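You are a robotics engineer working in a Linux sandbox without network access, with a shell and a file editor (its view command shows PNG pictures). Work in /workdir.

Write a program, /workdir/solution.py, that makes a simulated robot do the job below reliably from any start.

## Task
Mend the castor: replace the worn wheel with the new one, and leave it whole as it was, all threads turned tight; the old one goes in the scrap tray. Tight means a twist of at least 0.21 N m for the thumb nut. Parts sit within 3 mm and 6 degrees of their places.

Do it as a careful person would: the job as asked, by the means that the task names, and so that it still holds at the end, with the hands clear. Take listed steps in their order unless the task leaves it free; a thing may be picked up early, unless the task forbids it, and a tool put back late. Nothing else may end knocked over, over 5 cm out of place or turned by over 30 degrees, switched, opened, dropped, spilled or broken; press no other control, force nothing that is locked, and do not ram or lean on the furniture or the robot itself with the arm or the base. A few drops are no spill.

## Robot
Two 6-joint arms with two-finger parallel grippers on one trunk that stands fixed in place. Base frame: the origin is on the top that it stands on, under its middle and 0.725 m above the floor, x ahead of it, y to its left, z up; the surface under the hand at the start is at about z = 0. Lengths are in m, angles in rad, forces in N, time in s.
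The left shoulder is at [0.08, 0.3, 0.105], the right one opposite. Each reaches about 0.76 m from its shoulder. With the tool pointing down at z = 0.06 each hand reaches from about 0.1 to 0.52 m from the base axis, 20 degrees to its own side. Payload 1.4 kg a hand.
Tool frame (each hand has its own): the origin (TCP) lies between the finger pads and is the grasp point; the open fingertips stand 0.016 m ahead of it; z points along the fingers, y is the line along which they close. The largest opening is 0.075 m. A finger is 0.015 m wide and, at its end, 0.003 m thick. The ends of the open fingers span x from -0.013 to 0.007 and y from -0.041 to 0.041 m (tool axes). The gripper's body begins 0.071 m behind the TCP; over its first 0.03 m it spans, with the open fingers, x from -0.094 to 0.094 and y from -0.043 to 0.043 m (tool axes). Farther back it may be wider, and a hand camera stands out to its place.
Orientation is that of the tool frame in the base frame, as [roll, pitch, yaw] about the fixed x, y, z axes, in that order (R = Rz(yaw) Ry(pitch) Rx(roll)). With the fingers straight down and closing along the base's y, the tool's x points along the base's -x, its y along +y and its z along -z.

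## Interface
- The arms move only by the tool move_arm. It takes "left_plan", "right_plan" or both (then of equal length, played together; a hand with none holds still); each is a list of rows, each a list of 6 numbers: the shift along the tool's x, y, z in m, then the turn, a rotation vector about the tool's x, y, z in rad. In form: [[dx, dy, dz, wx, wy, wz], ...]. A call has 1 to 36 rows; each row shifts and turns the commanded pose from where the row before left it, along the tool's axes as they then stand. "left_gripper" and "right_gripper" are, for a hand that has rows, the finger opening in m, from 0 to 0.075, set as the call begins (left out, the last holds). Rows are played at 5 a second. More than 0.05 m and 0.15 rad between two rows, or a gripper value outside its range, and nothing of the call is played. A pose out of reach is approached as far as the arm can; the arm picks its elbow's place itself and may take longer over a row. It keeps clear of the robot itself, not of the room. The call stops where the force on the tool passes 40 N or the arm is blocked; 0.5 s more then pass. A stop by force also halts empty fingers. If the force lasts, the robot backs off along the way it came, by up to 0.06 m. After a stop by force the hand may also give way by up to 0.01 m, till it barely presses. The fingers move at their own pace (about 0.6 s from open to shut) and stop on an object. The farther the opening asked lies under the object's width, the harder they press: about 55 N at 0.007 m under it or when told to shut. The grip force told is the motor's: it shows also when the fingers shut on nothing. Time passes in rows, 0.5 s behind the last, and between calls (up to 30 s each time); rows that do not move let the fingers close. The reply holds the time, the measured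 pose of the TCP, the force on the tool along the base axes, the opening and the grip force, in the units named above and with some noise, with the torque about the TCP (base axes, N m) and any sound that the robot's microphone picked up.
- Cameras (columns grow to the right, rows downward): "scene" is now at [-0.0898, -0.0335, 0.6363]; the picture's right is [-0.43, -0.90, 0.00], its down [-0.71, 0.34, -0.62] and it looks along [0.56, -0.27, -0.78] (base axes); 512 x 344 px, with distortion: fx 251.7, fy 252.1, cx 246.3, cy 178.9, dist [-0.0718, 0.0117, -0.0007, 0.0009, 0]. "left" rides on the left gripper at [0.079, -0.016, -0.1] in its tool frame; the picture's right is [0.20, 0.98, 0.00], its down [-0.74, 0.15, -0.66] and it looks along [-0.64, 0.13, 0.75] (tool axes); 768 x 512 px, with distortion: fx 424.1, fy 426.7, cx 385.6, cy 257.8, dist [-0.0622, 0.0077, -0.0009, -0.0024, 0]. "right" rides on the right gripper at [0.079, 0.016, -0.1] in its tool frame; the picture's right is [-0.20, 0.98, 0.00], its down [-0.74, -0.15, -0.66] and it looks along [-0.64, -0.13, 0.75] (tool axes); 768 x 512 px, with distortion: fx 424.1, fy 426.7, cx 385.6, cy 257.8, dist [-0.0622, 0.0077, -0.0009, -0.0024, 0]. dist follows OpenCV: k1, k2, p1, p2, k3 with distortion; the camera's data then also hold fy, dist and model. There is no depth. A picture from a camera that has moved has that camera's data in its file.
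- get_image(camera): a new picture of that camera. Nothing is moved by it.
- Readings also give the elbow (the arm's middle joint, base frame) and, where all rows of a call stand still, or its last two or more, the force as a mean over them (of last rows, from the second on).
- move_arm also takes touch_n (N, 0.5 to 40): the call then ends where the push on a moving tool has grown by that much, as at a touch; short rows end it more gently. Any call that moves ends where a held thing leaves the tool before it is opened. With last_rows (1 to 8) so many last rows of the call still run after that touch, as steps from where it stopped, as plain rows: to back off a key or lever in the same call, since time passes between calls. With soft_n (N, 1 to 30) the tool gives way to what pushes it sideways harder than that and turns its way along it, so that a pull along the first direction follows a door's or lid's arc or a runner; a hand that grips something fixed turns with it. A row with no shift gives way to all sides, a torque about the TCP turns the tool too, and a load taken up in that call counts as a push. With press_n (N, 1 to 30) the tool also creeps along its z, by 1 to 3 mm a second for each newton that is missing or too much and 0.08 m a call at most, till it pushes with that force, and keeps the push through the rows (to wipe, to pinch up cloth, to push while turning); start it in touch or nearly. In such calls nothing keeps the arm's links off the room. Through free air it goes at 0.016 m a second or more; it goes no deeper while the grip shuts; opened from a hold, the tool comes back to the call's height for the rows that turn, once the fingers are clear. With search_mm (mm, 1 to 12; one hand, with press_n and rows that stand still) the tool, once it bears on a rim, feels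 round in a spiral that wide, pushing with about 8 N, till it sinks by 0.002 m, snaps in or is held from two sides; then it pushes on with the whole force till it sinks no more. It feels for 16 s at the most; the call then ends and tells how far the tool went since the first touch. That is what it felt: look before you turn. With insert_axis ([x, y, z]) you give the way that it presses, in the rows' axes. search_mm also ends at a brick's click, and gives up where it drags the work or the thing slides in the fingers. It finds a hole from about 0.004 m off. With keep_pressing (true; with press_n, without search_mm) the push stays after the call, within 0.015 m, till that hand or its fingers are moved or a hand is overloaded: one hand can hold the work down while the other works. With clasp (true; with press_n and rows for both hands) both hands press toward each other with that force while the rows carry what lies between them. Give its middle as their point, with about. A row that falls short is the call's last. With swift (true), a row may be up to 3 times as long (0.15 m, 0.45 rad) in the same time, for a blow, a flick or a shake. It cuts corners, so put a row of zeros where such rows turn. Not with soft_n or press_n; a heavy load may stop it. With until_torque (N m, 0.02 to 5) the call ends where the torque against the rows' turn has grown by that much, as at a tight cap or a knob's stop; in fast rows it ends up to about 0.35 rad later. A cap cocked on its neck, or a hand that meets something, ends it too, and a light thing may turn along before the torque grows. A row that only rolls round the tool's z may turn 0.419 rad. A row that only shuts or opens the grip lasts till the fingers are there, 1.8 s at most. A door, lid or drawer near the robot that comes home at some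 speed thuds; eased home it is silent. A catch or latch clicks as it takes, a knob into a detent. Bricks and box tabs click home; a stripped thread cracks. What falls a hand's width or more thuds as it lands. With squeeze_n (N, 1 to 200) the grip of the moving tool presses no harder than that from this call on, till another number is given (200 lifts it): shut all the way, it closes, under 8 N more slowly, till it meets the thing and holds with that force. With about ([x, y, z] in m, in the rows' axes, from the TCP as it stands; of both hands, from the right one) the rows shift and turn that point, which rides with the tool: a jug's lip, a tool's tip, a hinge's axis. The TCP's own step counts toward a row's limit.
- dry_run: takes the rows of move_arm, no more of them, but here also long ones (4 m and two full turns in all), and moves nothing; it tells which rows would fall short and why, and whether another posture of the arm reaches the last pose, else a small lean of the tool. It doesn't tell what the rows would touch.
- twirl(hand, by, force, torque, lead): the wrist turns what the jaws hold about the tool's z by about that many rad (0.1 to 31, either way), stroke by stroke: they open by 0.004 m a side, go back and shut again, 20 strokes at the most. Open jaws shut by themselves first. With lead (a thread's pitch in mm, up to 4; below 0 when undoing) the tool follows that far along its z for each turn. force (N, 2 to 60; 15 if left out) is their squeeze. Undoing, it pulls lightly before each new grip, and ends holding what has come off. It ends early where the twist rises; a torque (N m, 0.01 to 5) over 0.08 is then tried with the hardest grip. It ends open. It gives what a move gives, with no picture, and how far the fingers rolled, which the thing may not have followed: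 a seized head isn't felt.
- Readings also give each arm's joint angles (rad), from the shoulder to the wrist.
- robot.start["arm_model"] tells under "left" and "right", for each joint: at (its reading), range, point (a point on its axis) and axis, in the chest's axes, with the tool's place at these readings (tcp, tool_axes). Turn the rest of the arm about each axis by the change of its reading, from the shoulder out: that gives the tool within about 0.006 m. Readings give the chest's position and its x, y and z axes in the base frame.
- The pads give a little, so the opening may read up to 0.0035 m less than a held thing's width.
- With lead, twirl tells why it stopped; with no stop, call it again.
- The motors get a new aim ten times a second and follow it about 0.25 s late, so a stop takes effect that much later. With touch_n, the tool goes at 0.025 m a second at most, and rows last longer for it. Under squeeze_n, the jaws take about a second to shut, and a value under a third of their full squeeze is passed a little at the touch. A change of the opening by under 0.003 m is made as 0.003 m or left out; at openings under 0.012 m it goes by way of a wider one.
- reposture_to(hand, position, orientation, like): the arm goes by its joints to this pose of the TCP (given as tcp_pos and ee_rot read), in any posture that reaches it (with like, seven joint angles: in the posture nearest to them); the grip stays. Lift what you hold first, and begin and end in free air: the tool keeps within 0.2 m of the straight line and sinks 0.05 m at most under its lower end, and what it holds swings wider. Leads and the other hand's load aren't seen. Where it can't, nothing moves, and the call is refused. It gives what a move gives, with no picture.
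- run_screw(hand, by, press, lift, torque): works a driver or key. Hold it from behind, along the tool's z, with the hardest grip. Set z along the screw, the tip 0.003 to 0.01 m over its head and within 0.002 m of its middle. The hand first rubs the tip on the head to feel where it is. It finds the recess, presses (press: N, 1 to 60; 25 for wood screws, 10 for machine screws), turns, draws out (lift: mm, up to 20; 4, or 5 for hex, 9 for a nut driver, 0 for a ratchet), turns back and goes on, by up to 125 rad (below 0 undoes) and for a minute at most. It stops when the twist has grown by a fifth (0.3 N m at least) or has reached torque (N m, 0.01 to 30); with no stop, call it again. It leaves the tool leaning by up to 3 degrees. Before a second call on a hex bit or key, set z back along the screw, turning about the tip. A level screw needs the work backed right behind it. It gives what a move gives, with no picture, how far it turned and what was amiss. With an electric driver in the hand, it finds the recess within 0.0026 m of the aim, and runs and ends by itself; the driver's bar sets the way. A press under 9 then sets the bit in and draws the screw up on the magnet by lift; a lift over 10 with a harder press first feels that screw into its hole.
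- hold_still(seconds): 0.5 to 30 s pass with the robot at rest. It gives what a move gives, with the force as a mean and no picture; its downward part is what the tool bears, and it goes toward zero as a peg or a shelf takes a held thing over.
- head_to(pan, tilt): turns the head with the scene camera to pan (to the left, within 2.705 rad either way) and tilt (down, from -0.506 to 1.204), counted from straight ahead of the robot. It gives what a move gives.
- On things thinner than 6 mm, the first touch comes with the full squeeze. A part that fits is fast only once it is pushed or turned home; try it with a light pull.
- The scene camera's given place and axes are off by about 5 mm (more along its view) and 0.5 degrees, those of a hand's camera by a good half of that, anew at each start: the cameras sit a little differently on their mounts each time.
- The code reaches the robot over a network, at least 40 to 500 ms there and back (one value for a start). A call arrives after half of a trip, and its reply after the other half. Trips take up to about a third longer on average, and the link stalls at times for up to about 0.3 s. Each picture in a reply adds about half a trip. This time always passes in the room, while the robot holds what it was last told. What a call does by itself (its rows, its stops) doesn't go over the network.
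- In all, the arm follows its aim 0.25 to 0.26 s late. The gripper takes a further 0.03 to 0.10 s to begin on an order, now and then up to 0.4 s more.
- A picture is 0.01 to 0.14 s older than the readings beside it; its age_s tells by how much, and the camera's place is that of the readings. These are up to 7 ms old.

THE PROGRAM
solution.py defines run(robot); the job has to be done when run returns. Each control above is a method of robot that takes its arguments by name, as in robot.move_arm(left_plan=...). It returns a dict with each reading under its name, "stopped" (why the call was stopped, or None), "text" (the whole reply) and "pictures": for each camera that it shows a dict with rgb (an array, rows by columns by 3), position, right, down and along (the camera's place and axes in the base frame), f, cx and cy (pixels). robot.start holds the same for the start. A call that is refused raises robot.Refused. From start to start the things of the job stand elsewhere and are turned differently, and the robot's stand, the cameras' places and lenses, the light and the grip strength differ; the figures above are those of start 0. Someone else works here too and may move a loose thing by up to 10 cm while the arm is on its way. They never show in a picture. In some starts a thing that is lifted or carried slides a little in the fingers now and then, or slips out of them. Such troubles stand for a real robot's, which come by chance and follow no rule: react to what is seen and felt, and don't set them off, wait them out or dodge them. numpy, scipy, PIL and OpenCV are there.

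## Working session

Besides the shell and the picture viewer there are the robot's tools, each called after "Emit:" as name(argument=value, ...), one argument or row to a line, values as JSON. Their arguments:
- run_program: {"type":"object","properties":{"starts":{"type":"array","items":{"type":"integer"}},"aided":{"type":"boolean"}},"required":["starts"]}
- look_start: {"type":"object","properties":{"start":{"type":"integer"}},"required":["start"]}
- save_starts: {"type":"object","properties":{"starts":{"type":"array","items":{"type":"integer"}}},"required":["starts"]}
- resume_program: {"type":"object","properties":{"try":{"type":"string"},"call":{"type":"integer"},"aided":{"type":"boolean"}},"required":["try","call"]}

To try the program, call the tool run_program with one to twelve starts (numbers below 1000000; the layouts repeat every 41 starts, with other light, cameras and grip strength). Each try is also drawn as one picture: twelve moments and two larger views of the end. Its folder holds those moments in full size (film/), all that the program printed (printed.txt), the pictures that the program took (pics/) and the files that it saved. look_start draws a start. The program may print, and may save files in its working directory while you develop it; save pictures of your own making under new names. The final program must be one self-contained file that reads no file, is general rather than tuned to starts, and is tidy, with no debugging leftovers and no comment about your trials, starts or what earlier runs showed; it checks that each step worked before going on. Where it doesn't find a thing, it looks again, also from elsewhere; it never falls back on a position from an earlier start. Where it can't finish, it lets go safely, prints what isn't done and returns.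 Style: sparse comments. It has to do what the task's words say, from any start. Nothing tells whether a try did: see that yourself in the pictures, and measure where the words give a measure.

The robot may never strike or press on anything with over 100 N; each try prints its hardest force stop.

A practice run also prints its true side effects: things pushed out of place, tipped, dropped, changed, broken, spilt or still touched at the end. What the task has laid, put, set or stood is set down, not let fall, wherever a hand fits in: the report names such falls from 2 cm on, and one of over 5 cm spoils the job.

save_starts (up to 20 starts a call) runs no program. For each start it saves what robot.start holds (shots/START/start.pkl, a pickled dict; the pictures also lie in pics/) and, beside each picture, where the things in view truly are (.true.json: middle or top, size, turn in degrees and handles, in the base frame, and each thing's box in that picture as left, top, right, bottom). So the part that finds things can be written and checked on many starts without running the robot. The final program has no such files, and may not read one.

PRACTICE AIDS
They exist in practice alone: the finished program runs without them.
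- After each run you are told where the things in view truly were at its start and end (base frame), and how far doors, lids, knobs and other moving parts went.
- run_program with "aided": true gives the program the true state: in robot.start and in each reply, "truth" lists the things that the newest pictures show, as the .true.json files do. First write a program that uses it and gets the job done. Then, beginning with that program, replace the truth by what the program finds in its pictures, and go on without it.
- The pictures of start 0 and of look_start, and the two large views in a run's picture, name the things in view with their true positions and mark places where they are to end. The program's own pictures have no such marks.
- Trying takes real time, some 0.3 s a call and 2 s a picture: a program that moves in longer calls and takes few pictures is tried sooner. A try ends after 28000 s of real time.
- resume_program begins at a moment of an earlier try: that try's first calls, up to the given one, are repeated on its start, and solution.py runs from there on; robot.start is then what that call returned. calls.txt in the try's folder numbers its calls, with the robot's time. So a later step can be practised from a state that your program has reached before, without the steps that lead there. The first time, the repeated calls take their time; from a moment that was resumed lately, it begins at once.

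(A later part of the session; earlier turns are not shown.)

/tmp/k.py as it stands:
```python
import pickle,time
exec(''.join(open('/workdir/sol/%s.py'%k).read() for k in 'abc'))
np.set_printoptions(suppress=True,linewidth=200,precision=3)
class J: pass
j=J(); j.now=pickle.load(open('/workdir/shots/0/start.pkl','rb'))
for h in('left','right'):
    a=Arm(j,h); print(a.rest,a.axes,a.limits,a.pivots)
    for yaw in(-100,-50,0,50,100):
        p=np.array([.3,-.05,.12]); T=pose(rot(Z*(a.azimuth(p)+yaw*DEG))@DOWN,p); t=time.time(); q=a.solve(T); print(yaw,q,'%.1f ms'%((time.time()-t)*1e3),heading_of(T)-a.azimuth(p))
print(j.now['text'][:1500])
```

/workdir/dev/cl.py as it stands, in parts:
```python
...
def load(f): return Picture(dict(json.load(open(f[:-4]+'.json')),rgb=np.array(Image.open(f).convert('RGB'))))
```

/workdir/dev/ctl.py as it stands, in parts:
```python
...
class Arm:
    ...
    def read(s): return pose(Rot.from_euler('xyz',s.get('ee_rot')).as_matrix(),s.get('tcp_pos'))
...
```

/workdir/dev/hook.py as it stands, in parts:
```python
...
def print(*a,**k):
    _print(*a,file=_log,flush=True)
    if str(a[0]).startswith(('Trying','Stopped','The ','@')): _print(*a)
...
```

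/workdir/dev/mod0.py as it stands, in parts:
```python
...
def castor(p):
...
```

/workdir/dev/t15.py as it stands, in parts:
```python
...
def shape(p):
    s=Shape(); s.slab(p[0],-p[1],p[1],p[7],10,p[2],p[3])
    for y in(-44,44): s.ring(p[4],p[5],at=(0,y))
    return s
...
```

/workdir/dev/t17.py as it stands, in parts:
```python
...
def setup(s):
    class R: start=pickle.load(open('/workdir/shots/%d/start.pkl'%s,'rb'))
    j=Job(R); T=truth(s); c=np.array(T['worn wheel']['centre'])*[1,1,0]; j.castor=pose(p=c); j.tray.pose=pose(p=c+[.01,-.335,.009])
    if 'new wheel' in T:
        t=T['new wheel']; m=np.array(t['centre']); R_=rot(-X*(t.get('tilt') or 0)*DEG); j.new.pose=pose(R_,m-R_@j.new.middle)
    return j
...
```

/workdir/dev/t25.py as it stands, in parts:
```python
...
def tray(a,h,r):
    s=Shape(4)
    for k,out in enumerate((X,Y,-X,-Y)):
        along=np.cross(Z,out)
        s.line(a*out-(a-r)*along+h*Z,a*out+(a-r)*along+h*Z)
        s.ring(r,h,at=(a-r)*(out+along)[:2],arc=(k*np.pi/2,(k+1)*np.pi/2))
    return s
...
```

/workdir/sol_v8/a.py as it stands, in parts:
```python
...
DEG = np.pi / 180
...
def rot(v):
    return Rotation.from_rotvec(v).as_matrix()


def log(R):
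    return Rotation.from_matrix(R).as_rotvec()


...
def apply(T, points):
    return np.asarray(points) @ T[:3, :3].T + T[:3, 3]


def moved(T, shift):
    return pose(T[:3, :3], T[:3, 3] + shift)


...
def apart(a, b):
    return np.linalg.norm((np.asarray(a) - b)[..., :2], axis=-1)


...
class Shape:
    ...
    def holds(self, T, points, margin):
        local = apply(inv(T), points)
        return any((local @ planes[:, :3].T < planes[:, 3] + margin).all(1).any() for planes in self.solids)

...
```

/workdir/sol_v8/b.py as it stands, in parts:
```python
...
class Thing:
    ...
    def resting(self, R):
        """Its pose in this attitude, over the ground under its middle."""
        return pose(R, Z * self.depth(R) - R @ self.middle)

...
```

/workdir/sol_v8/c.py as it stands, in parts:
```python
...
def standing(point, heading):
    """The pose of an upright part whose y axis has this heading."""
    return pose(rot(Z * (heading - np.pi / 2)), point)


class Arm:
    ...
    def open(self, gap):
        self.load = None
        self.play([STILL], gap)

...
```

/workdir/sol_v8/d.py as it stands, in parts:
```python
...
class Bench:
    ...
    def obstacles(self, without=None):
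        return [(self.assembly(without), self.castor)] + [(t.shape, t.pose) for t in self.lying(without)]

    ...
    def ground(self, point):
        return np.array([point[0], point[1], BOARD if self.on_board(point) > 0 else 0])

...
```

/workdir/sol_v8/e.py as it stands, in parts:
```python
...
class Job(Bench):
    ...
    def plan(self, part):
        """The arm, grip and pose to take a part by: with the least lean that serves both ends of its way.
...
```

View /workdir/pics/m.png

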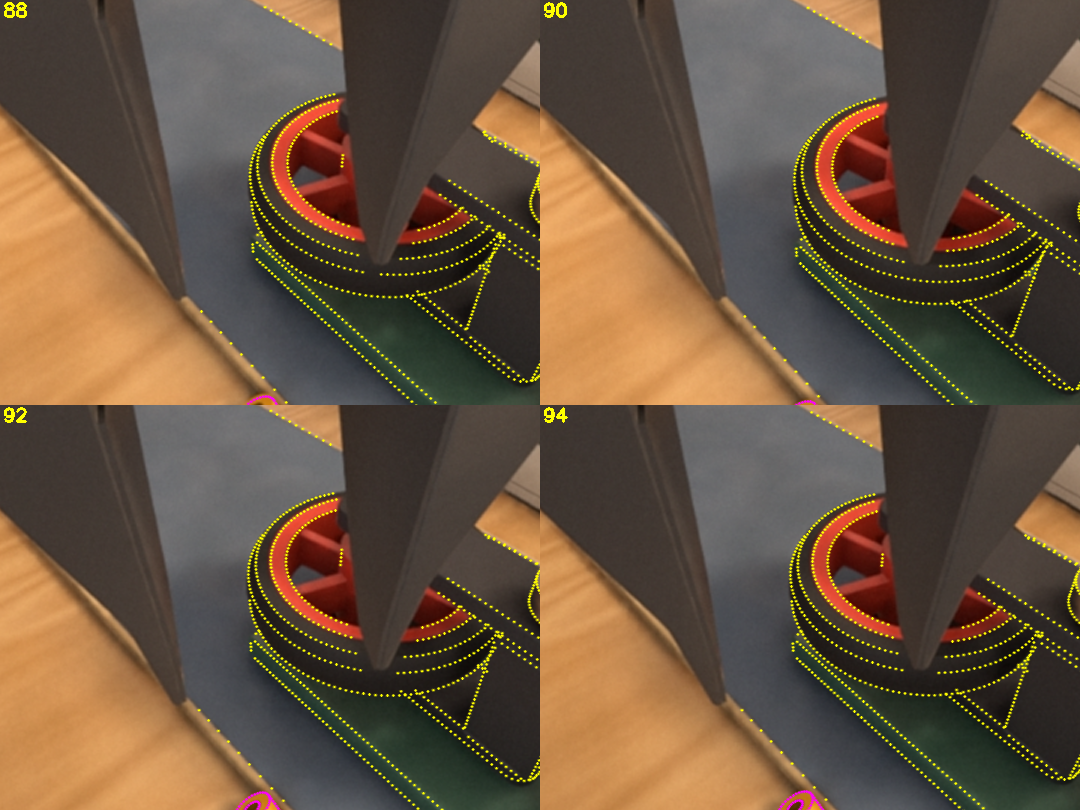

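```bash
cd /workdir && python3 dev/w.py 59_187 3 4 330,360,420,450 0 12 88 90 && cp pics/m.png pics/m0.png && python3 dev/w.py 59_187 3 4 330,360,420,450 1 12 88 90 && python3 -c "
import cv2,numpy as np
cv2.imwrite('pics/m.png',np.vstack([cv2.imread('pics/m0.png'),cv2.imread('pics/m.png')]))"; cat dev/t38.py
```

```text
import sys; sys.path.insert(0,'/workdir/dev')
from t17 import *
for s in map(int,sys.argv[1:]):
  for rep in range(3):
    j=setup(s); rng=np.random.default_rng(s*10+rep+1000*int(os.environ.get("SEED",0)))
    for a in j.arms: a.error[:9]=rng.normal(0,1,9)*np.r_[np.array([1,.5,.5,2,2,3])*DEG,[.005]*3]
    p=(j.cap,j.axle_nut,j.cap)[rep]; j.cap.seated=p.seated=False; ang=(180,rng.choice([90,180]),90)[rep]
    while True:
        spot=j.ground(j.castor[:3,3]+[rng.uniform(-.16,.14),rng.uniform(-.25,.2),0]); P=standing(spot,rng.uniform(0,6.3))@p.resting(rot(X*ang*DEG))
        if not any(sh.holds(T,apply(P,p.shape.edges[:,:3]),0) for sh,T in j.obstacles(p)) and abs(j.on_board(spot))>.009: break
    p.pose=P; out=['%d %s %d at %s:'%(s,p.name,ang,np.round((spot-j.castor[:3,3])[:2]*1e3))]; t0=time.time()
    try:
        for k in range(6):
            a,o,Q=j.plan(p)
            if p.lean is None: out.append('OK %s%d %s'%(a.name[0],tilt(o)/DEG,j.on_stud(a,p,o,-.01) is not None)); break
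            p.pose=None; Q=j.parking(a,p,o); r=left_over(o); h=bearing(Q[:3,0])+np.pi/2
            out.append('%s%d>%d(%d,%d;%d)'%(a.name[0],p.lean/DEG,r/DEG,*((Q-j.castor)[:2,3]*1e3),wrap(h-a.azimuth(Q[:3,3]))/DEG))
            p.pose=standing(j.ground(apply(Q,p.middle))+[*rng.normal(0,.003,2),0],h+rng.normal(0,.04))@p.resting(rot(X*(np.round(r/(np.pi/2))*np.pi/2+rng.normal(0,.05))))
    except Trouble as e: out.append('FAIL')
    print(*out,'%.0fs'%(time.time()-t0),flush=True)
```

View /workdir/pics/m.png

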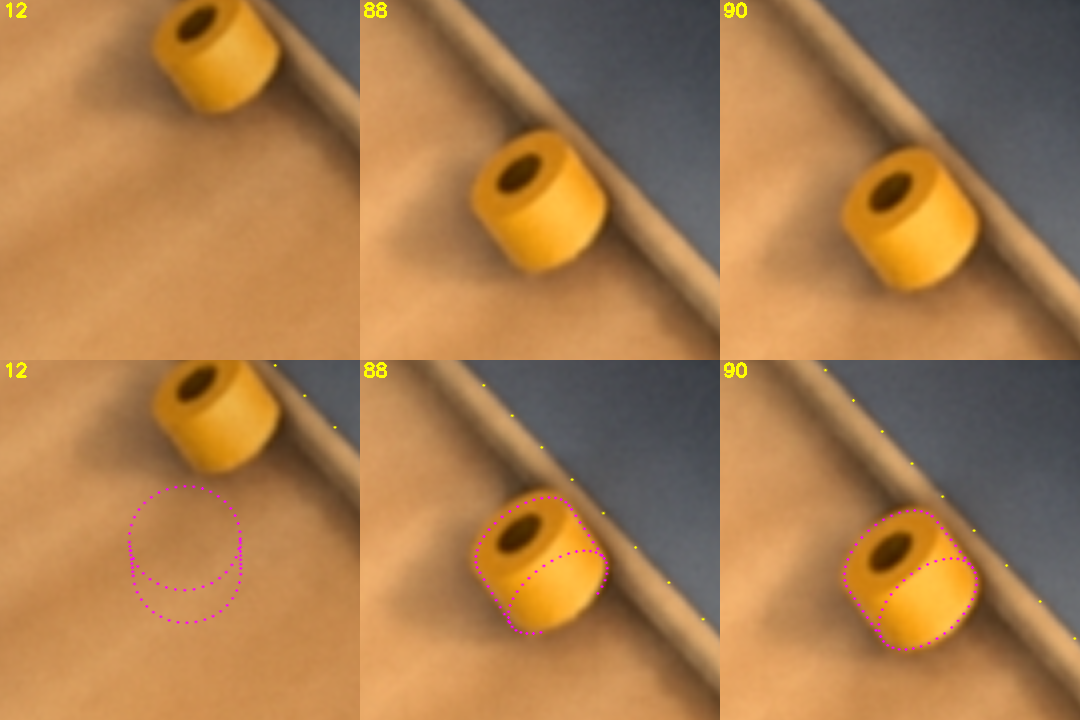

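```bash
cd /workdir && python3 - <<'EOF'
import glob,re
for f in sorted(glob.glob('runs/0[3-5]*/log.txt')):
    L=open(f).read().split('\n')
    for i,l in enumerate(L):
        if 'slipped' in l and l.startswith('Trying'):
            step=next((x for x in L[i::-1] if x.startswith('STEP')),'')
            out=[]
            for x in L[i+1:i+60]:
                if x.startswith(('PLAN','STEP','Trying','Stopped')): out.append(x[:60]); break
                if x.startswith(('  loc','  search','  proud')) and 'NOT' not in x and 'None' not in x: out=[x.strip()[:90]]
            print(f[5:-8],' '.join(step.split()[2:5]),'|',*out)
EOF
grep -h "slipped" runs/0[35][92]_*/printed.txt | sort | uniq -c; grep -l "Stopped" runs/0[3-5]*/printed.txt | xargs grep -H -E "Stopped" | cut -c1-150
```

```text
032_start65 remove rear nut | loc   rear nut 0.76/87 at [ 87.8 -84.2  10. ] tilt [0.6 0.2] hd 90.0 STEP 3 remove side plate t409 real 477 cpu 46
032_start99 fit cap t1097 | loc   cap 0.91/43 at [-123.3  -78.2   -2.1] tilt [-0.4  0.1] hd 3.7 PLAN cap right lean 12.0 at [-123.3  -78.2   -2.1] yaw -60.0
051_start135 install side plate | loc   side plate 0.76/109 at [ 21.4 122.1   8.7] ax [0.01 0.   1.  ] hd 209.0 PLAN side plate right lean 9.0 at [ 21.4 122.1   8.7] yaw -2
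057_start152 install side plate | loc   side plate 0.84/117 at [ 68.8 144.4   7.4] ax [0. 0. 1.] hd -59.5 PLAN side plate left lean 21.0 at [ 68.8 144.4   7.4] yaw -3
058_start161 remove rear nut | loc   rear nut 0.81/97 at [  82.4 -185.8    7.7] ax [-0.01  0.    1.  ] hd 64.2 STEP 3 remove side plate t401 real 422 cpu 33
059_start187 remove cap t67 | loc   cap 0.86/36 at [-103.5  -29.9    6.9] ax [-0.2  -0.97  0.14] hd 78.8 STEP 1 remove axle nut t102 real 132 cpu 22
059_start189 install side plate | loc   side plate 0.87/119 at [-229.3 -409.1    0.4] ax [-0.01  0.03  1.  ] hd 87.6 PLAN side plate right lean 0.0 at [-229.3 -409.1    0.4] yaw
059_start192 remove side plate | proud side plate 0.8 0.79/79 PLAN side plate left lean 6.0 at [  0.2 -44.   94.8] yaw -44
      1 Trying again: the axle nut slipped out of the fingers.
      3 Trying again: the cap slipped out of the fingers.
      1 Trying again: the new wheel slipped out of the fingers.
      2 Trying again: the rear nut slipped out of the fingers.
      2 Trying again: the side plate slipped out of the fingers.
runs/032_start103/printed.txt:Stopped: the new wheel was not found. Not done: remove the cap, remove the axle nut, remove the rear nut, remove the sid
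runs/039_start125/printed.txt:Stopped: the cap failed too often. Not done: install the cap, check the worn wheel.
runs/058_start178/printed.txt:Stopped: the side plate failed too often. Not done: install the side plate, install the rear nut, install the axle nut, 
runs/059_start187/printed.txt:Stopped: the cap failed too often. Not done: install the cap, check the worn wheel.
```

```bash
cd /workdir && grep -l drops dev/*.py; python3 -c "
import pickle; d=pickle.load(open('dev/drops.pk','rb')); print(type(d),len(d)); 
for x in (d if isinstance(d,list) else d.items()): print(str(x)[:200])" | head -50; for k in 14 15 16 17 18; do echo "--- e$k"; cat dev/e$k.py | head -40; done
```

```text
dev/t31.py
dev/t32.py
dev/t33.py
<class 'list'> 60
('038_0', 11, 'cap', array([-0.105, -0.084,  0.009]), 154, -31.0)
('038_0', 12, 'cap', array([-0.105, -0.084,  0.009]), 154, -31.0)
('038_0', 18, 'axle nut', array([0.012, 0.038, 0.08 ]), 163, -48.0)
('038_0', 19, 'axle nut', array([0.012, 0.038, 0.08 ]), 163, -48.0)
('038_0', 25, 'rear nut', array([ 0.159, -0.046,  0.014]), 90, -1.0)
('038_0', 26, 'rear nut', array([ 0.159, -0.046,  0.014]), 90, -1.0)
('038_0', 41, 'spacer', array([ 0.028, -0.017,  0.075]), 0, -90.0)
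('038_0', 42, 'spacer', array([ 0.028, -0.017,  0.075]), 0, -90.0)
('038_1', 11, 'cap', array([-0.077, -0.035,  0.017]), 180, -7.0)
('038_1', 12, 'cap', array([-0.077, -0.035,  0.017]), 180, -7.0)
('038_1', 18, 'axle nut', array([ 0.   , -0.001,  0.118]), 0, 58.0)
('038_1', 19, 'axle nut', array([ 0.   , -0.001,  0.118]), 0, 58.0)
('038_1', 25, 'rear nut', array([ 0.045, -0.072,  0.037]), 90, -174.0)
('038_1', 26, 'rear nut', array([ 0.045, -0.072,  0.037]), 90, -174.0)
('038_1', 41, 'spacer', array([-0.013, -0.026,  0.043]), 90, 174.0)
('038_1', 42, 'spacer', array([-0.013, -0.026,  0.043]), 90, 174.0)
('038_17', 11, 'cap', array([0.067, 0.087, 0.018]), 90, -63.0)
('038_17', 12, 'cap', array([0.067, 0.087, 0.018]), 90, -63.0)
('038_17', 18, 'axle nut', array([ 0.006, -0.028,  0.111]), 0, 65.0)
('038_17', 19, 'axle nut', array([ 0.006, -0.028,  0.111]), 0, 65.0)
('038_17', 25, 'rear nut', array([-0.171, -0.091,  0.014]), 90, -8.0)
('038_17', 26, 'rear nut', array([-0.171, -0.091,  0.014]), 90, -8.0)
('038_17', 38, 'spacer', array([-0.026, -0.025,  0.034]), 137, -71.0)
('038_3', 11, 'cap', array([-0.18 , -0.007,  0.008]), 180, -43.0)
('038_3', 12, 'cap', array([-0.18 , -0.007,  0.008]), 180, -43.0)
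('038_3', 18, 'axle nut', array([-0.084, -0.027,  0.016]), 180, -120.0)
('038_3', 19, 'axle nut', array([-0.084, -0.027,  0.016]), 180, -120.0)
('038_3', 25, 'rear nut', array([-0.145, -0.209,  0.007]), 0, -54.0)
('038_3', 26, 'rear nut', array([-0.145, -0.209,  0.007]), 0, -54.0)
('038_3', 41, 'spacer', array([0.   , 0.   , 0.087]), 0, -96.0)
('038_3', 42, 'spacer', array([0.   , 0.   , 0.087]), 0, -96.0)
('038_34', 11, 'cap', array([0.025, 0.053, 0.018]), 90, 32.0)
('038_34', 12, 'cap', array([0.025, 0.053, 0.018]), 90, 32.0)
('038_34', 18, 'axle nut', array([0.   , 0.   , 0.118]), 0, 57.0)
('038_34', 19, 'axle nut', array([0.   , 0.   , 0.118]), 0, 57.0)
('038_34', 25, 'rear nut', array([ 0.   , -0.088,  0.118]), 0, 63.0)
('038_34', 26, 'rear nut', array([ 0.   , -0.088,  0.118]), 0, 63.0)
('038_34', 44, 'spacer', array([-0.11 ,  0.058,  0.006]), 180, 76.0)
('038_37', 11, 'cap', array([ 0.035, -0.008,  0.032]), 86, -7.0)
('038_37', 12, 'cap', array([ 0.035, -0.008,  0.032]), 86, -7.0)
('038_37', 18, 'axle nut', array([0.034, 0.001, 0.055]), 85, 82.0)
('038_37', 19, 'axle nut', array([0.034, 0.001, 0.055]), 85, 82.0)
('038_37', 25, 'rear nut', array([ 0.011, -0.065,  0.117]), 90, -41.0)
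('038_37', 26, 'rear nut', array([ 0.011, -0.065,  0.117]), 90, -41.0)
('038_37', 43, 'spacer', array([-0.02 ,  0.025,  0.033]), 150, 154.0)
('038_37', 44, 'spacer', array([-0.02 ,  0.025,  0.033]), 150, 154.0)
('038_4', 11, 'cap', array([-0.031,  0.001,  0.031]), 0, -90.0)
('038_4', 12, 'cap', array([-0.031,  0.001,  0.031]), 0, -90.0)
('038_4', 18, 'axle nut', array([-0.014,  0.026,  0.078]), 62, 12.0)
--- e14

def run(robot):
    j=restore(robot,'/workdir/runs/029_start72/s6.state'); 
    for p in j.parts: p.gripped=p.offset
    j.failed=[]
    for a in j.arms: a.snapped=False
    lower=Job.lower
    def low2(self,arm,P,low,step,steer=True):
        if steer and low>0.1: P=moved(P,np.array([0.0015,-0.0015,0]))
        return lower(self,arm,P,low,step,steer)
    Job.lower=low2
    Job.screw=lambda j,n: None
    steps(j,6,11)
--- e15

def run(robot):
    j=auto(robot,'032')
    steps(j,6,7)
--- e16

def wiggle(self,arm,R,turns,per=8):
    start,z0=arm.aim.copy(),arm.holding()[2,3]
    n=turns*per
    for t in range(turns):
        path=[moved(start,rot(Z*2*np.pi*k/per)@X*R*(0.3+0.7*k/n)) for k in range(t*per+1,(t+1)*per+1)]
        arm.play(arm.rows_through(path))
        print('   wig',t,rel(self,arm.holding()[:3,3]),arm.sense('wrist_force'),mm((arm.aim-arm.reading())[:3,3]))
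        if arm.holding()[2,3]<z0-0.0015: break
    arm.play(arm.rows_through([start]))
    return t
def run(robot):
    j=auto(robot,'032'); part=j.new
    arm=j.take(part); P=j.on_stud(arm,part,part.offset,-0.01); j.sidle(arm,P)
    j.travel(arm, arm.leaning(moved(P, Z * (part.free + 0.015 - P[2, 3])) @ inv(part.offset))); j.look(arm)
    j.lower(arm,P,part.free+.004,.002); j.look(arm); j.lower(arm,P,part.free-.004,.0018); j.lower(arm,P,.1,.004); save(j,'on')
    for dx,dy in ((0,0),(2,0),(0,2),(-2,0),(0,-2),(1.5,1.5),(-1.5,1.5),(-1.5,-1.5)):
        Q=moved(P,np.array([dx,dy,0])/1e3)
        j.lower(arm,Q,.098,.002)
        if j.lower(arm,Q,.085,.0018): print('@',dx,dy,'direct')
        else:
            z=arm.holding()[2,3]; t=wiggle(j,arm,.005,5); ok=j.lower(arm,Q,.085,.0018); print('@',dx,dy,'wiggle',t,ok)
        j.lift(arm,.106-arm.holding()[2,3])
--- e17

def run(robot):
    j=Job(robot); j.survey(); rng=np.random.default_rng(int(abs(j.castor[0,3])*1e7))
    for k,part in enumerate((j.cap,j.axle_nut,j.rear_nut,j.plate,j.spacer,j.worn)):
        try:
            if part in j.nuts: j.unscrew(part)
            arm=j.take(part); n=rng.integers(0,3)
            if n: arm.go(j.raised(arm,arm.at()))
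            a=rng.uniform(0,6.28); d=(0.002,0.006,0.03)[n]
            arm.go(arm.leaning(moved(arm.at(),rot(Z*a)@X*d)))
            at=rel(j,arm.holding()[:3,3]); w=arm.sense('finger_gap'); arm.load=None
            arm.play([STILL],w+.004); arm.play([STILL]*3,part.gap)
            j.lift(arm,.03); j.travel(arm,j.raised(arm,arm.overlook(j.seat(part,.11)[:3,3],.07)))
            save(j,'d%d'%k); j.look(arm)
            key=part.name.split()[-1] if part is not j.worn else 'worn'
            print('@',part.name,n,at,[(mm(np.array(t['centre'])-D.axle(j)).astype(int).tolist(),t.get('tilt')) for t in D.truth if key in t['name'] and 'centre' in t],'L%d'%(D.n-1))
            j.travel(arm,j.raised(arm,arm.overlook(apply(j.castor,(-.06,-.04,0)),.2))); j.look(arm)
            print('@    ',[(mm(np.array(t['centre'])-D.axle(j)).astype(int).tolist(),t.get('tilt')) for t in D.truth if key in t['name'] and 'centre' in t])
            if part in (j.plate,j.spacer):
                j.recover(part); j.remove(part)
        except Trouble as t:
            print('@ trouble',part.name,t)
            if part in (j.plate,j.spacer): break
--- e18

def run(robot):
    j=auto(robot,'038'); D.limit=600
    part=[p for p in j.parts[:6] if not p.seated and p.pose is None][-1]
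    print('@',part.name); part.pose=standing(j.ground(j.seat(part)[:3,3]),0)
    try:
        j.recover(part); j.persist(j.remove,part)
        j.persist(j.install,part)
    except Trouble as t: print('@ FAILED',t)
    save(j,'end'); j.withdraw()
```

```bash
cd /workdir && ls runs | sed 's/_start.*//' | uniq -c | tail -22 | tr '\n' ' '; grep -h "^@" runs/04*/printed.txt runs/050*/printed.txt | cut -c1-140 | head -70; cat runs/039_start125/printed.txt | head
```

```text
      1 037       8 038      12 039       1 040       1 041       1 042       1 043       1 045       1 046       1 047       1 048       1 049       1 050      12 051      12 052       2 053       1 054       1 055       1 056       1 057      12 058      12 059 @ restore (0.0, '/workdir/runs/038_start0/d0.state') 90.0
@ cap
@ restore (0.0, '/workdir/runs/038_start0/d0.state') 90.0
@ cap
@ restore (0.0, '/workdir/runs/038_start1/d0.state') 102.2
@ cap
@ restore (0.0, '/workdir/runs/038_start1/d0.state') 102.2
@ cap
@ restore (0.0, '/workdir/runs/038_start3/d1.state') 220.3
@ axle nut
@ restore (0.0, '/workdir/runs/038_start17/d2.state') 369.1
@ rear nut
Trying again: the new wheel slipped out of the fingers.
Trying again: the cap is not in its place.
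Trying again: no hand can get at the cap.
Trying again: the right arm was stopped: stopped in row 6 (right hand): the force on the tool passed its limit at 54 N (the readings are from after the stop); the commanded pose is now the measured one.
Trying again: no hand can get at the cap.
Trying again: no hand can get at the cap.
Trying again: the cap could not be gripped.
Trying again: no hand can get at the cap.
Trying again: no hand can get at the cap.
Stopped: the cap failed too often. Not done: install the cap, check the worn wheel.
```

```bash
cd /workdir && ls runs/039_start125 runs/039_start125/film | head -40; ls runs/039_start125/pics | tail -4; tail -5 runs/039_start125/calls.txt | cut -c1-200; python3 -c "
import pickle; d=pickle.load(open('dev/drops.pk','rb'))
for x in d[49:]: print(x)"; grep -h "^@" runs/04[5-9]*/printed.txt runs/050*/printed.txt | head -0; for d in runs/04[0-9]_* runs/050*; do echo $d; cut -c1-100 $d/printed.txt | head -5; done
```

```text
runs/039_start125:
calls.txt
film
film.png
pics
printed.txt
solution.py

runs/039_start125/film:
00_0s.png
01_69s.png
02_126s.png
03_179s.png
04_283s.png
05_442s.png
06_678s.png
07_886s.png
08_1093s.png
09_1296s.png
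10_1605s.png
11_1891s.png
995_right.json
995_right.png
998_right.json
998_right.png
1089 1867.0 s get_image
1090 1887.1 s move_arm
1091 1889.8 s move_arm
1092 1890.6 s move_arm
1093 1891.4 s move_arm
('038_4', 19, 'axle nut', array([-0.014,  0.026,  0.078]), 62, 12.0)
('038_4', 25, 'rear nut', array([ 0.   , -0.088,  0.118]), 0, 50.0)
('038_4', 26, 'rear nut', array([ 0.   , -0.088,  0.118]), 0, 50.0)
('038_5', 11, 'cap', array([ 0.08 , -0.124,  0.017]), 180, 48.0)
('038_5', 12, 'cap', array([ 0.08 , -0.124,  0.017]), 180, 48.0)
('038_5', 18, 'axle nut', array([-0.032,  0.   ,  0.072]), 86, 101.0)
('038_5', 19, 'axle nut', array([-0.032,  0.   ,  0.072]), 86, 101.0)
('038_5', 25, 'rear nut', array([ 0.   , -0.088,  0.118]), 0, 56.0)
('038_5', 26, 'rear nut', array([ 0.   , -0.088,  0.118]), 0, 56.0)
('038_5', 46, 'spacer', array([ 0.024, -0.028,  0.042]), 91, -137.0)
('038_5', 47, 'spacer', array([ 0.024, -0.028,  0.042]), 91, -137.0)
runs/040_start125
{'right_tcp_pos': [0.2934, -0.1131, 0.1414], 'right_ee_rot': [3.086, 0.049, -2.534], 'right_wrist_fo
[('thumb nut', [0.3, -0.204, 0.111], 0), ('thumb nut', [0.3, -0.116, 0.111], 0), ('yellow axle cap',
Traceback (most recent call last):
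runs/041_start125
{'right_tcp_pos': [0.2871, -0.1185, 0.1268], 'right_ee_rot': [3.088, 0.031, -2.536], 'right_wrist_fo
[('thumb nut', [0.3, -0.204, 0.111], 0), ('thumb nut', [0.3, -0.116, 0.11], 0), ('yellow axle cap', 
Traceback (most recent call last):
runs/042_start125
{'right_tcp_pos': [0.2946, -0.1125, 0.1542], 'right_ee_rot': [3.086, 0.049, -2.534], 'right_wrist_fo
[('thumb nut', [0.3, -0.203, 0.111], 0), ('thumb nut', [0.3, -0.115, 0.111], 0), ('yellow axle cap',
Traceback (most recent call last):
runs/043_start125
{'right_tcp_pos': [0.2958, -0.1121, 0.1473], 'right_ee_rot': [3.086, 0.049, -2.536], 'right_wrist_fo
[('thumb nut', [0.3, -0.203, 0.111], 0), ('thumb nut', [0.3, -0.115, 0.111], 0), ('yellow axle cap',
Traceback (most recent call last):
runs/045_start0
@ restore (0.0, '/workdir/runs/038_start0/d0.state') 90.0
@ cap
Trying again: the cap was not found.
Trying again: the cap was not found.
Trying again: the cap was not found.
runs/046_start0
@ restore (0.0, '/workdir/runs/038_start0/d0.state') 90.0
@ cap
Trying again: no hand can get at the cap.
Trying again: no hand can get at the cap.
Trying again: no hand can get at the cap.
runs/047_start1
@ restore (0.0, '/workdir/runs/038_start1/d0.state') 102.2
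@ cap
Trying again: no good grip on the cap was found.
Trying again: no good grip on the cap was found.
dev time limit
runs/048_start1
@ restore (0.0, '/workdir/runs/038_start1/d0.state') 102.2
@ cap
runs/049_start3
@ restore (0.0, '/workdir/runs/038_start3/d1.state') 220.3
@ axle nut
runs/050_start17
@ restore (0.0, '/workdir/runs/038_start17/d2.state') 369.1
@ rear nut
```

View /workdir/runs/039_start125/film.png

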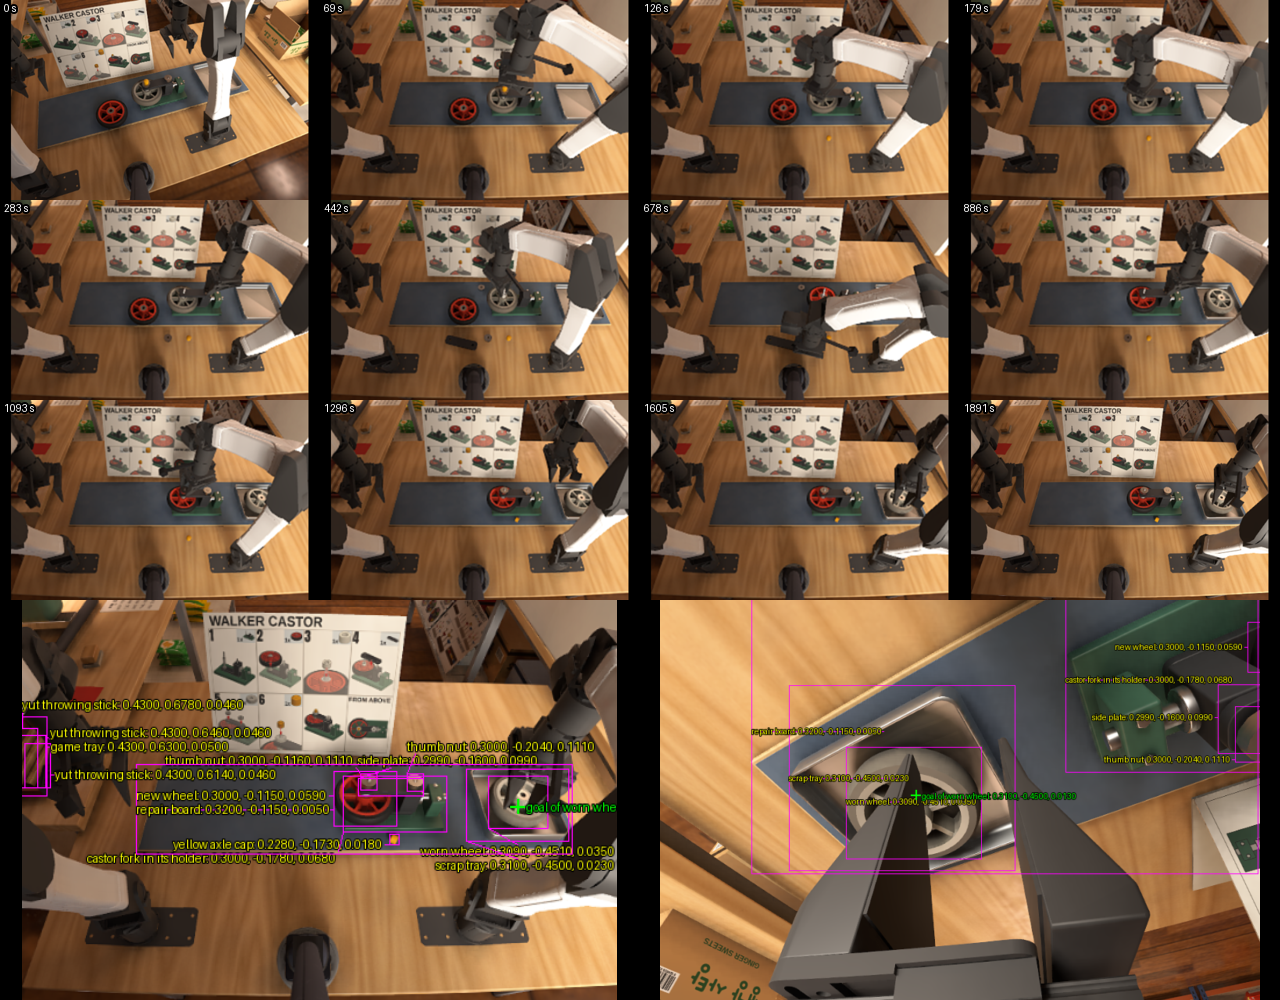

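```bash
cd /workdir && cat > dev/t53.py <<'EOF'
import sys; sys.path.insert(0,'/workdir/dev')
from t17 import *
s,name,ang=int(sys.argv[1]),sys.argv[2],float(sys.argv[3])
j=setup(s); rng=np.random.default_rng(s); j.cap.seated=False; p=getattr(j,name); p.seated=False
j.worn.seated=False; j.worn.pose=moved(j.tray.pose,Z*.004); j.new.seated=True; j.new.pose=None
park=j.parking; j.parking=lambda *a:1
t0=time.time(); print(s,name,ang,j.castor[:2,3])
ys=np.arange(.2,-.31,-.025)
for x in (.16,.135,.11,.09,.075,.06,.03,0,-.03,-.06,-.075,-.09,-.105,-.12,-.145,-.17,-.195,-.22):
    row=''
    for y in ys:
        spot=j.ground(j.castor[:3,3]+[x,y,0]); P=standing(spot,rng.uniform(0,6.3))@p.resting(rot(X*ang*DEG))
        if any(sh.holds(T,apply(P,p.shape.edges[:,:3]),0) for sh,T in j.obstacles(p)) or apart(spot,0)<.06: row+=' #'; continue
        p.pose=P
        try: a,o,Q=j.plan(p); row+=' .'
        except Trouble: row+=' X'
    print('%4d'%(x*1e3),row,flush=True)
print(time.time()-t0)
EOF
(python3 dev/t53.py 3 cap 90; python3 dev/t53.py 3 cap 0) > /tmp/a.txt 2>&1 & (python3 dev/t53.py 0 cap 90;  python3 dev/t53.py 1 cap 90) > /tmp/b.txt 2>&1; wait; cat /tmp/a.txt /tmp/b.txt
```

```text
Still running in the background as job /tmp/bash_jobs.1000/747963da910d (pid 13612).
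```

```bash
cat /tmp/a.txt /tmp/b.txt
```

```text
3 cap 90.0 [ 0.3   -0.015]
 160  X X X X X X X X X X X X X X X X X X X X X
 135  X X X X X X X X X X X X X X X X X X X X X
 110  . . . . . X . X X X . . X . X X X . . . .
  90  . . . . . . X X X . . X X . . . . . # # #
  75  . . . . . . . X X X X X X . . . . . # . .
  60  . . . . . . X # # X X . X X X . . . # X #
  30  . . . . . . X # # # # # # # # X . . # # #
   0  . . . . . . X # # # # # # # # X . . # # #
 -30  . . . . . . X # # # # # # # # X . . # . #
 -60  . . . . . . X X X X X X . . . . . . # # #
 -75  . . . . . . . . X . . . . . . . . . X # #
 -90  . . . . . . . . . . . . . . . . X . X . .
-105  . X . . X X . X . X X X X . X X X X X X X
-120  . . . . . . . . . . . . . . . . X . X . .
-145  . . . . . . . . . . . . . . X . . X X X X
-170  . . . . . . . . . . . . . . . . X X X X X
-195  . . X . . . . X X X . . X . . X X X X X X
-220  X X . . . X X X X X X . . X . X X X X X X
184.71793603897095
3 cap 0.0 [ 0.3   -0.015]
 160  X X X X X X X X X X X X X X X X X X X X X
 135  X X X X X X X X X X X X X X X X X X X X X
 110  . . . . . . . . . . . . . . . . . . . . .
  90  . . . . . . . . . . . . . . . . . . # # #
  75  . . . . . . . . . . . . . . . . . . # . .
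  60  . . . . . . . X X X X . . . . . . . # . X
  30  . . . . . . X # # # # # # # # . . . # . #
   0  . . . . . . X # # # # # # # # . . . # X #
 -30  . . . . . . X # # # # # # # # X . . # . X
 -60  . . . . . . . . X X . . . . . . . . # # #
 -75  . . . . . . . . . . . . . . . . . . # # #
 -90  . . . . . . . . . . . . . . . . . . . . .
0 cap 90.0 [ 0.3   -0.115]
 160  X X X X X X X X X X X X X X X X X X X X X
 135  X X X X X X X X X X X X X X X X X X X X X
 110  . . . . . X X . . . X X X . X . . . . . X
  90  . . . . . . X X X X X X X . X X X . # # #
  75  . . . . . . . X X . X X . . . . . . # . X
  60  . . . . . . . X X X X X X X X . . . # . #
  30  . . . . . X X # # # # # # # # X . . # # #
   0  . . . . . . X # # # # # # # # X . . # # #
 -30  . . . . . . X # # # # # # # # X . . # . #
 -60  . . . . . . . . X . X X X X X X . . # . #
 -75  . . . . . . . . . X . X X X . X . . # # #
 -90  . . . . . . . . . . . . X . X X X X . . .
-105  . X . . X . X X X X X X X X X X X . X X X
-120  . . . . . . . . . . . . . . . X X X X X .
-145  . . . . . . . . . . . . X X X X X X X X .
-170  . . . . . . . . . . . . X X X X X X X X .
-195  . . X . . . . . . . . X X X X X X X X X X
-220  . X X X X X X . . . . X X X X X X X X X X
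264.4854712486267
1 cap 90.0 [0.25  0.035]
 160  X X X X X X X X X X X X X X X X X X X X X
 135  X X . X X X X X X X X X X X X X X X X X X
 110  . . . . X . X . . . . . . X X X X . . . .
  90  . . . . . . . . X X X X X . X . X . # # #
  75  . . . . . . . . X X . X . . . . . . # . X
  60  . . . . . . . X X X X # X # . X . . # X #
  30  . . . . . . X # # # # # # # # X . . # # #
   0  . . . . . . X # # # # # # # # X . . # # #
 -30  . . . . . . X # # # # # # # # X . . # . #
 -60  . . . . . . . X . # X X X X X . . X # # #
 -75  X . . . . . . X X . . . . . . . . X # # #
 -90  X . . . . . . . . . . . . . . . . . X . X
-105  X X X X . . X . X X X X X . X . X X X X X
-120  X X . . . . . X X X X X . . . . . X X X X
-145  X X . . . . . X X X X X . . . . . X X X X
-170  X X X . . X . X X X X X X . . X . X X X X
-195  X X X . X . . X X # # X X . X . . X X X X
-220  X X X X . . X X # # # # X X X X X X X X X
218.97599601745605
```

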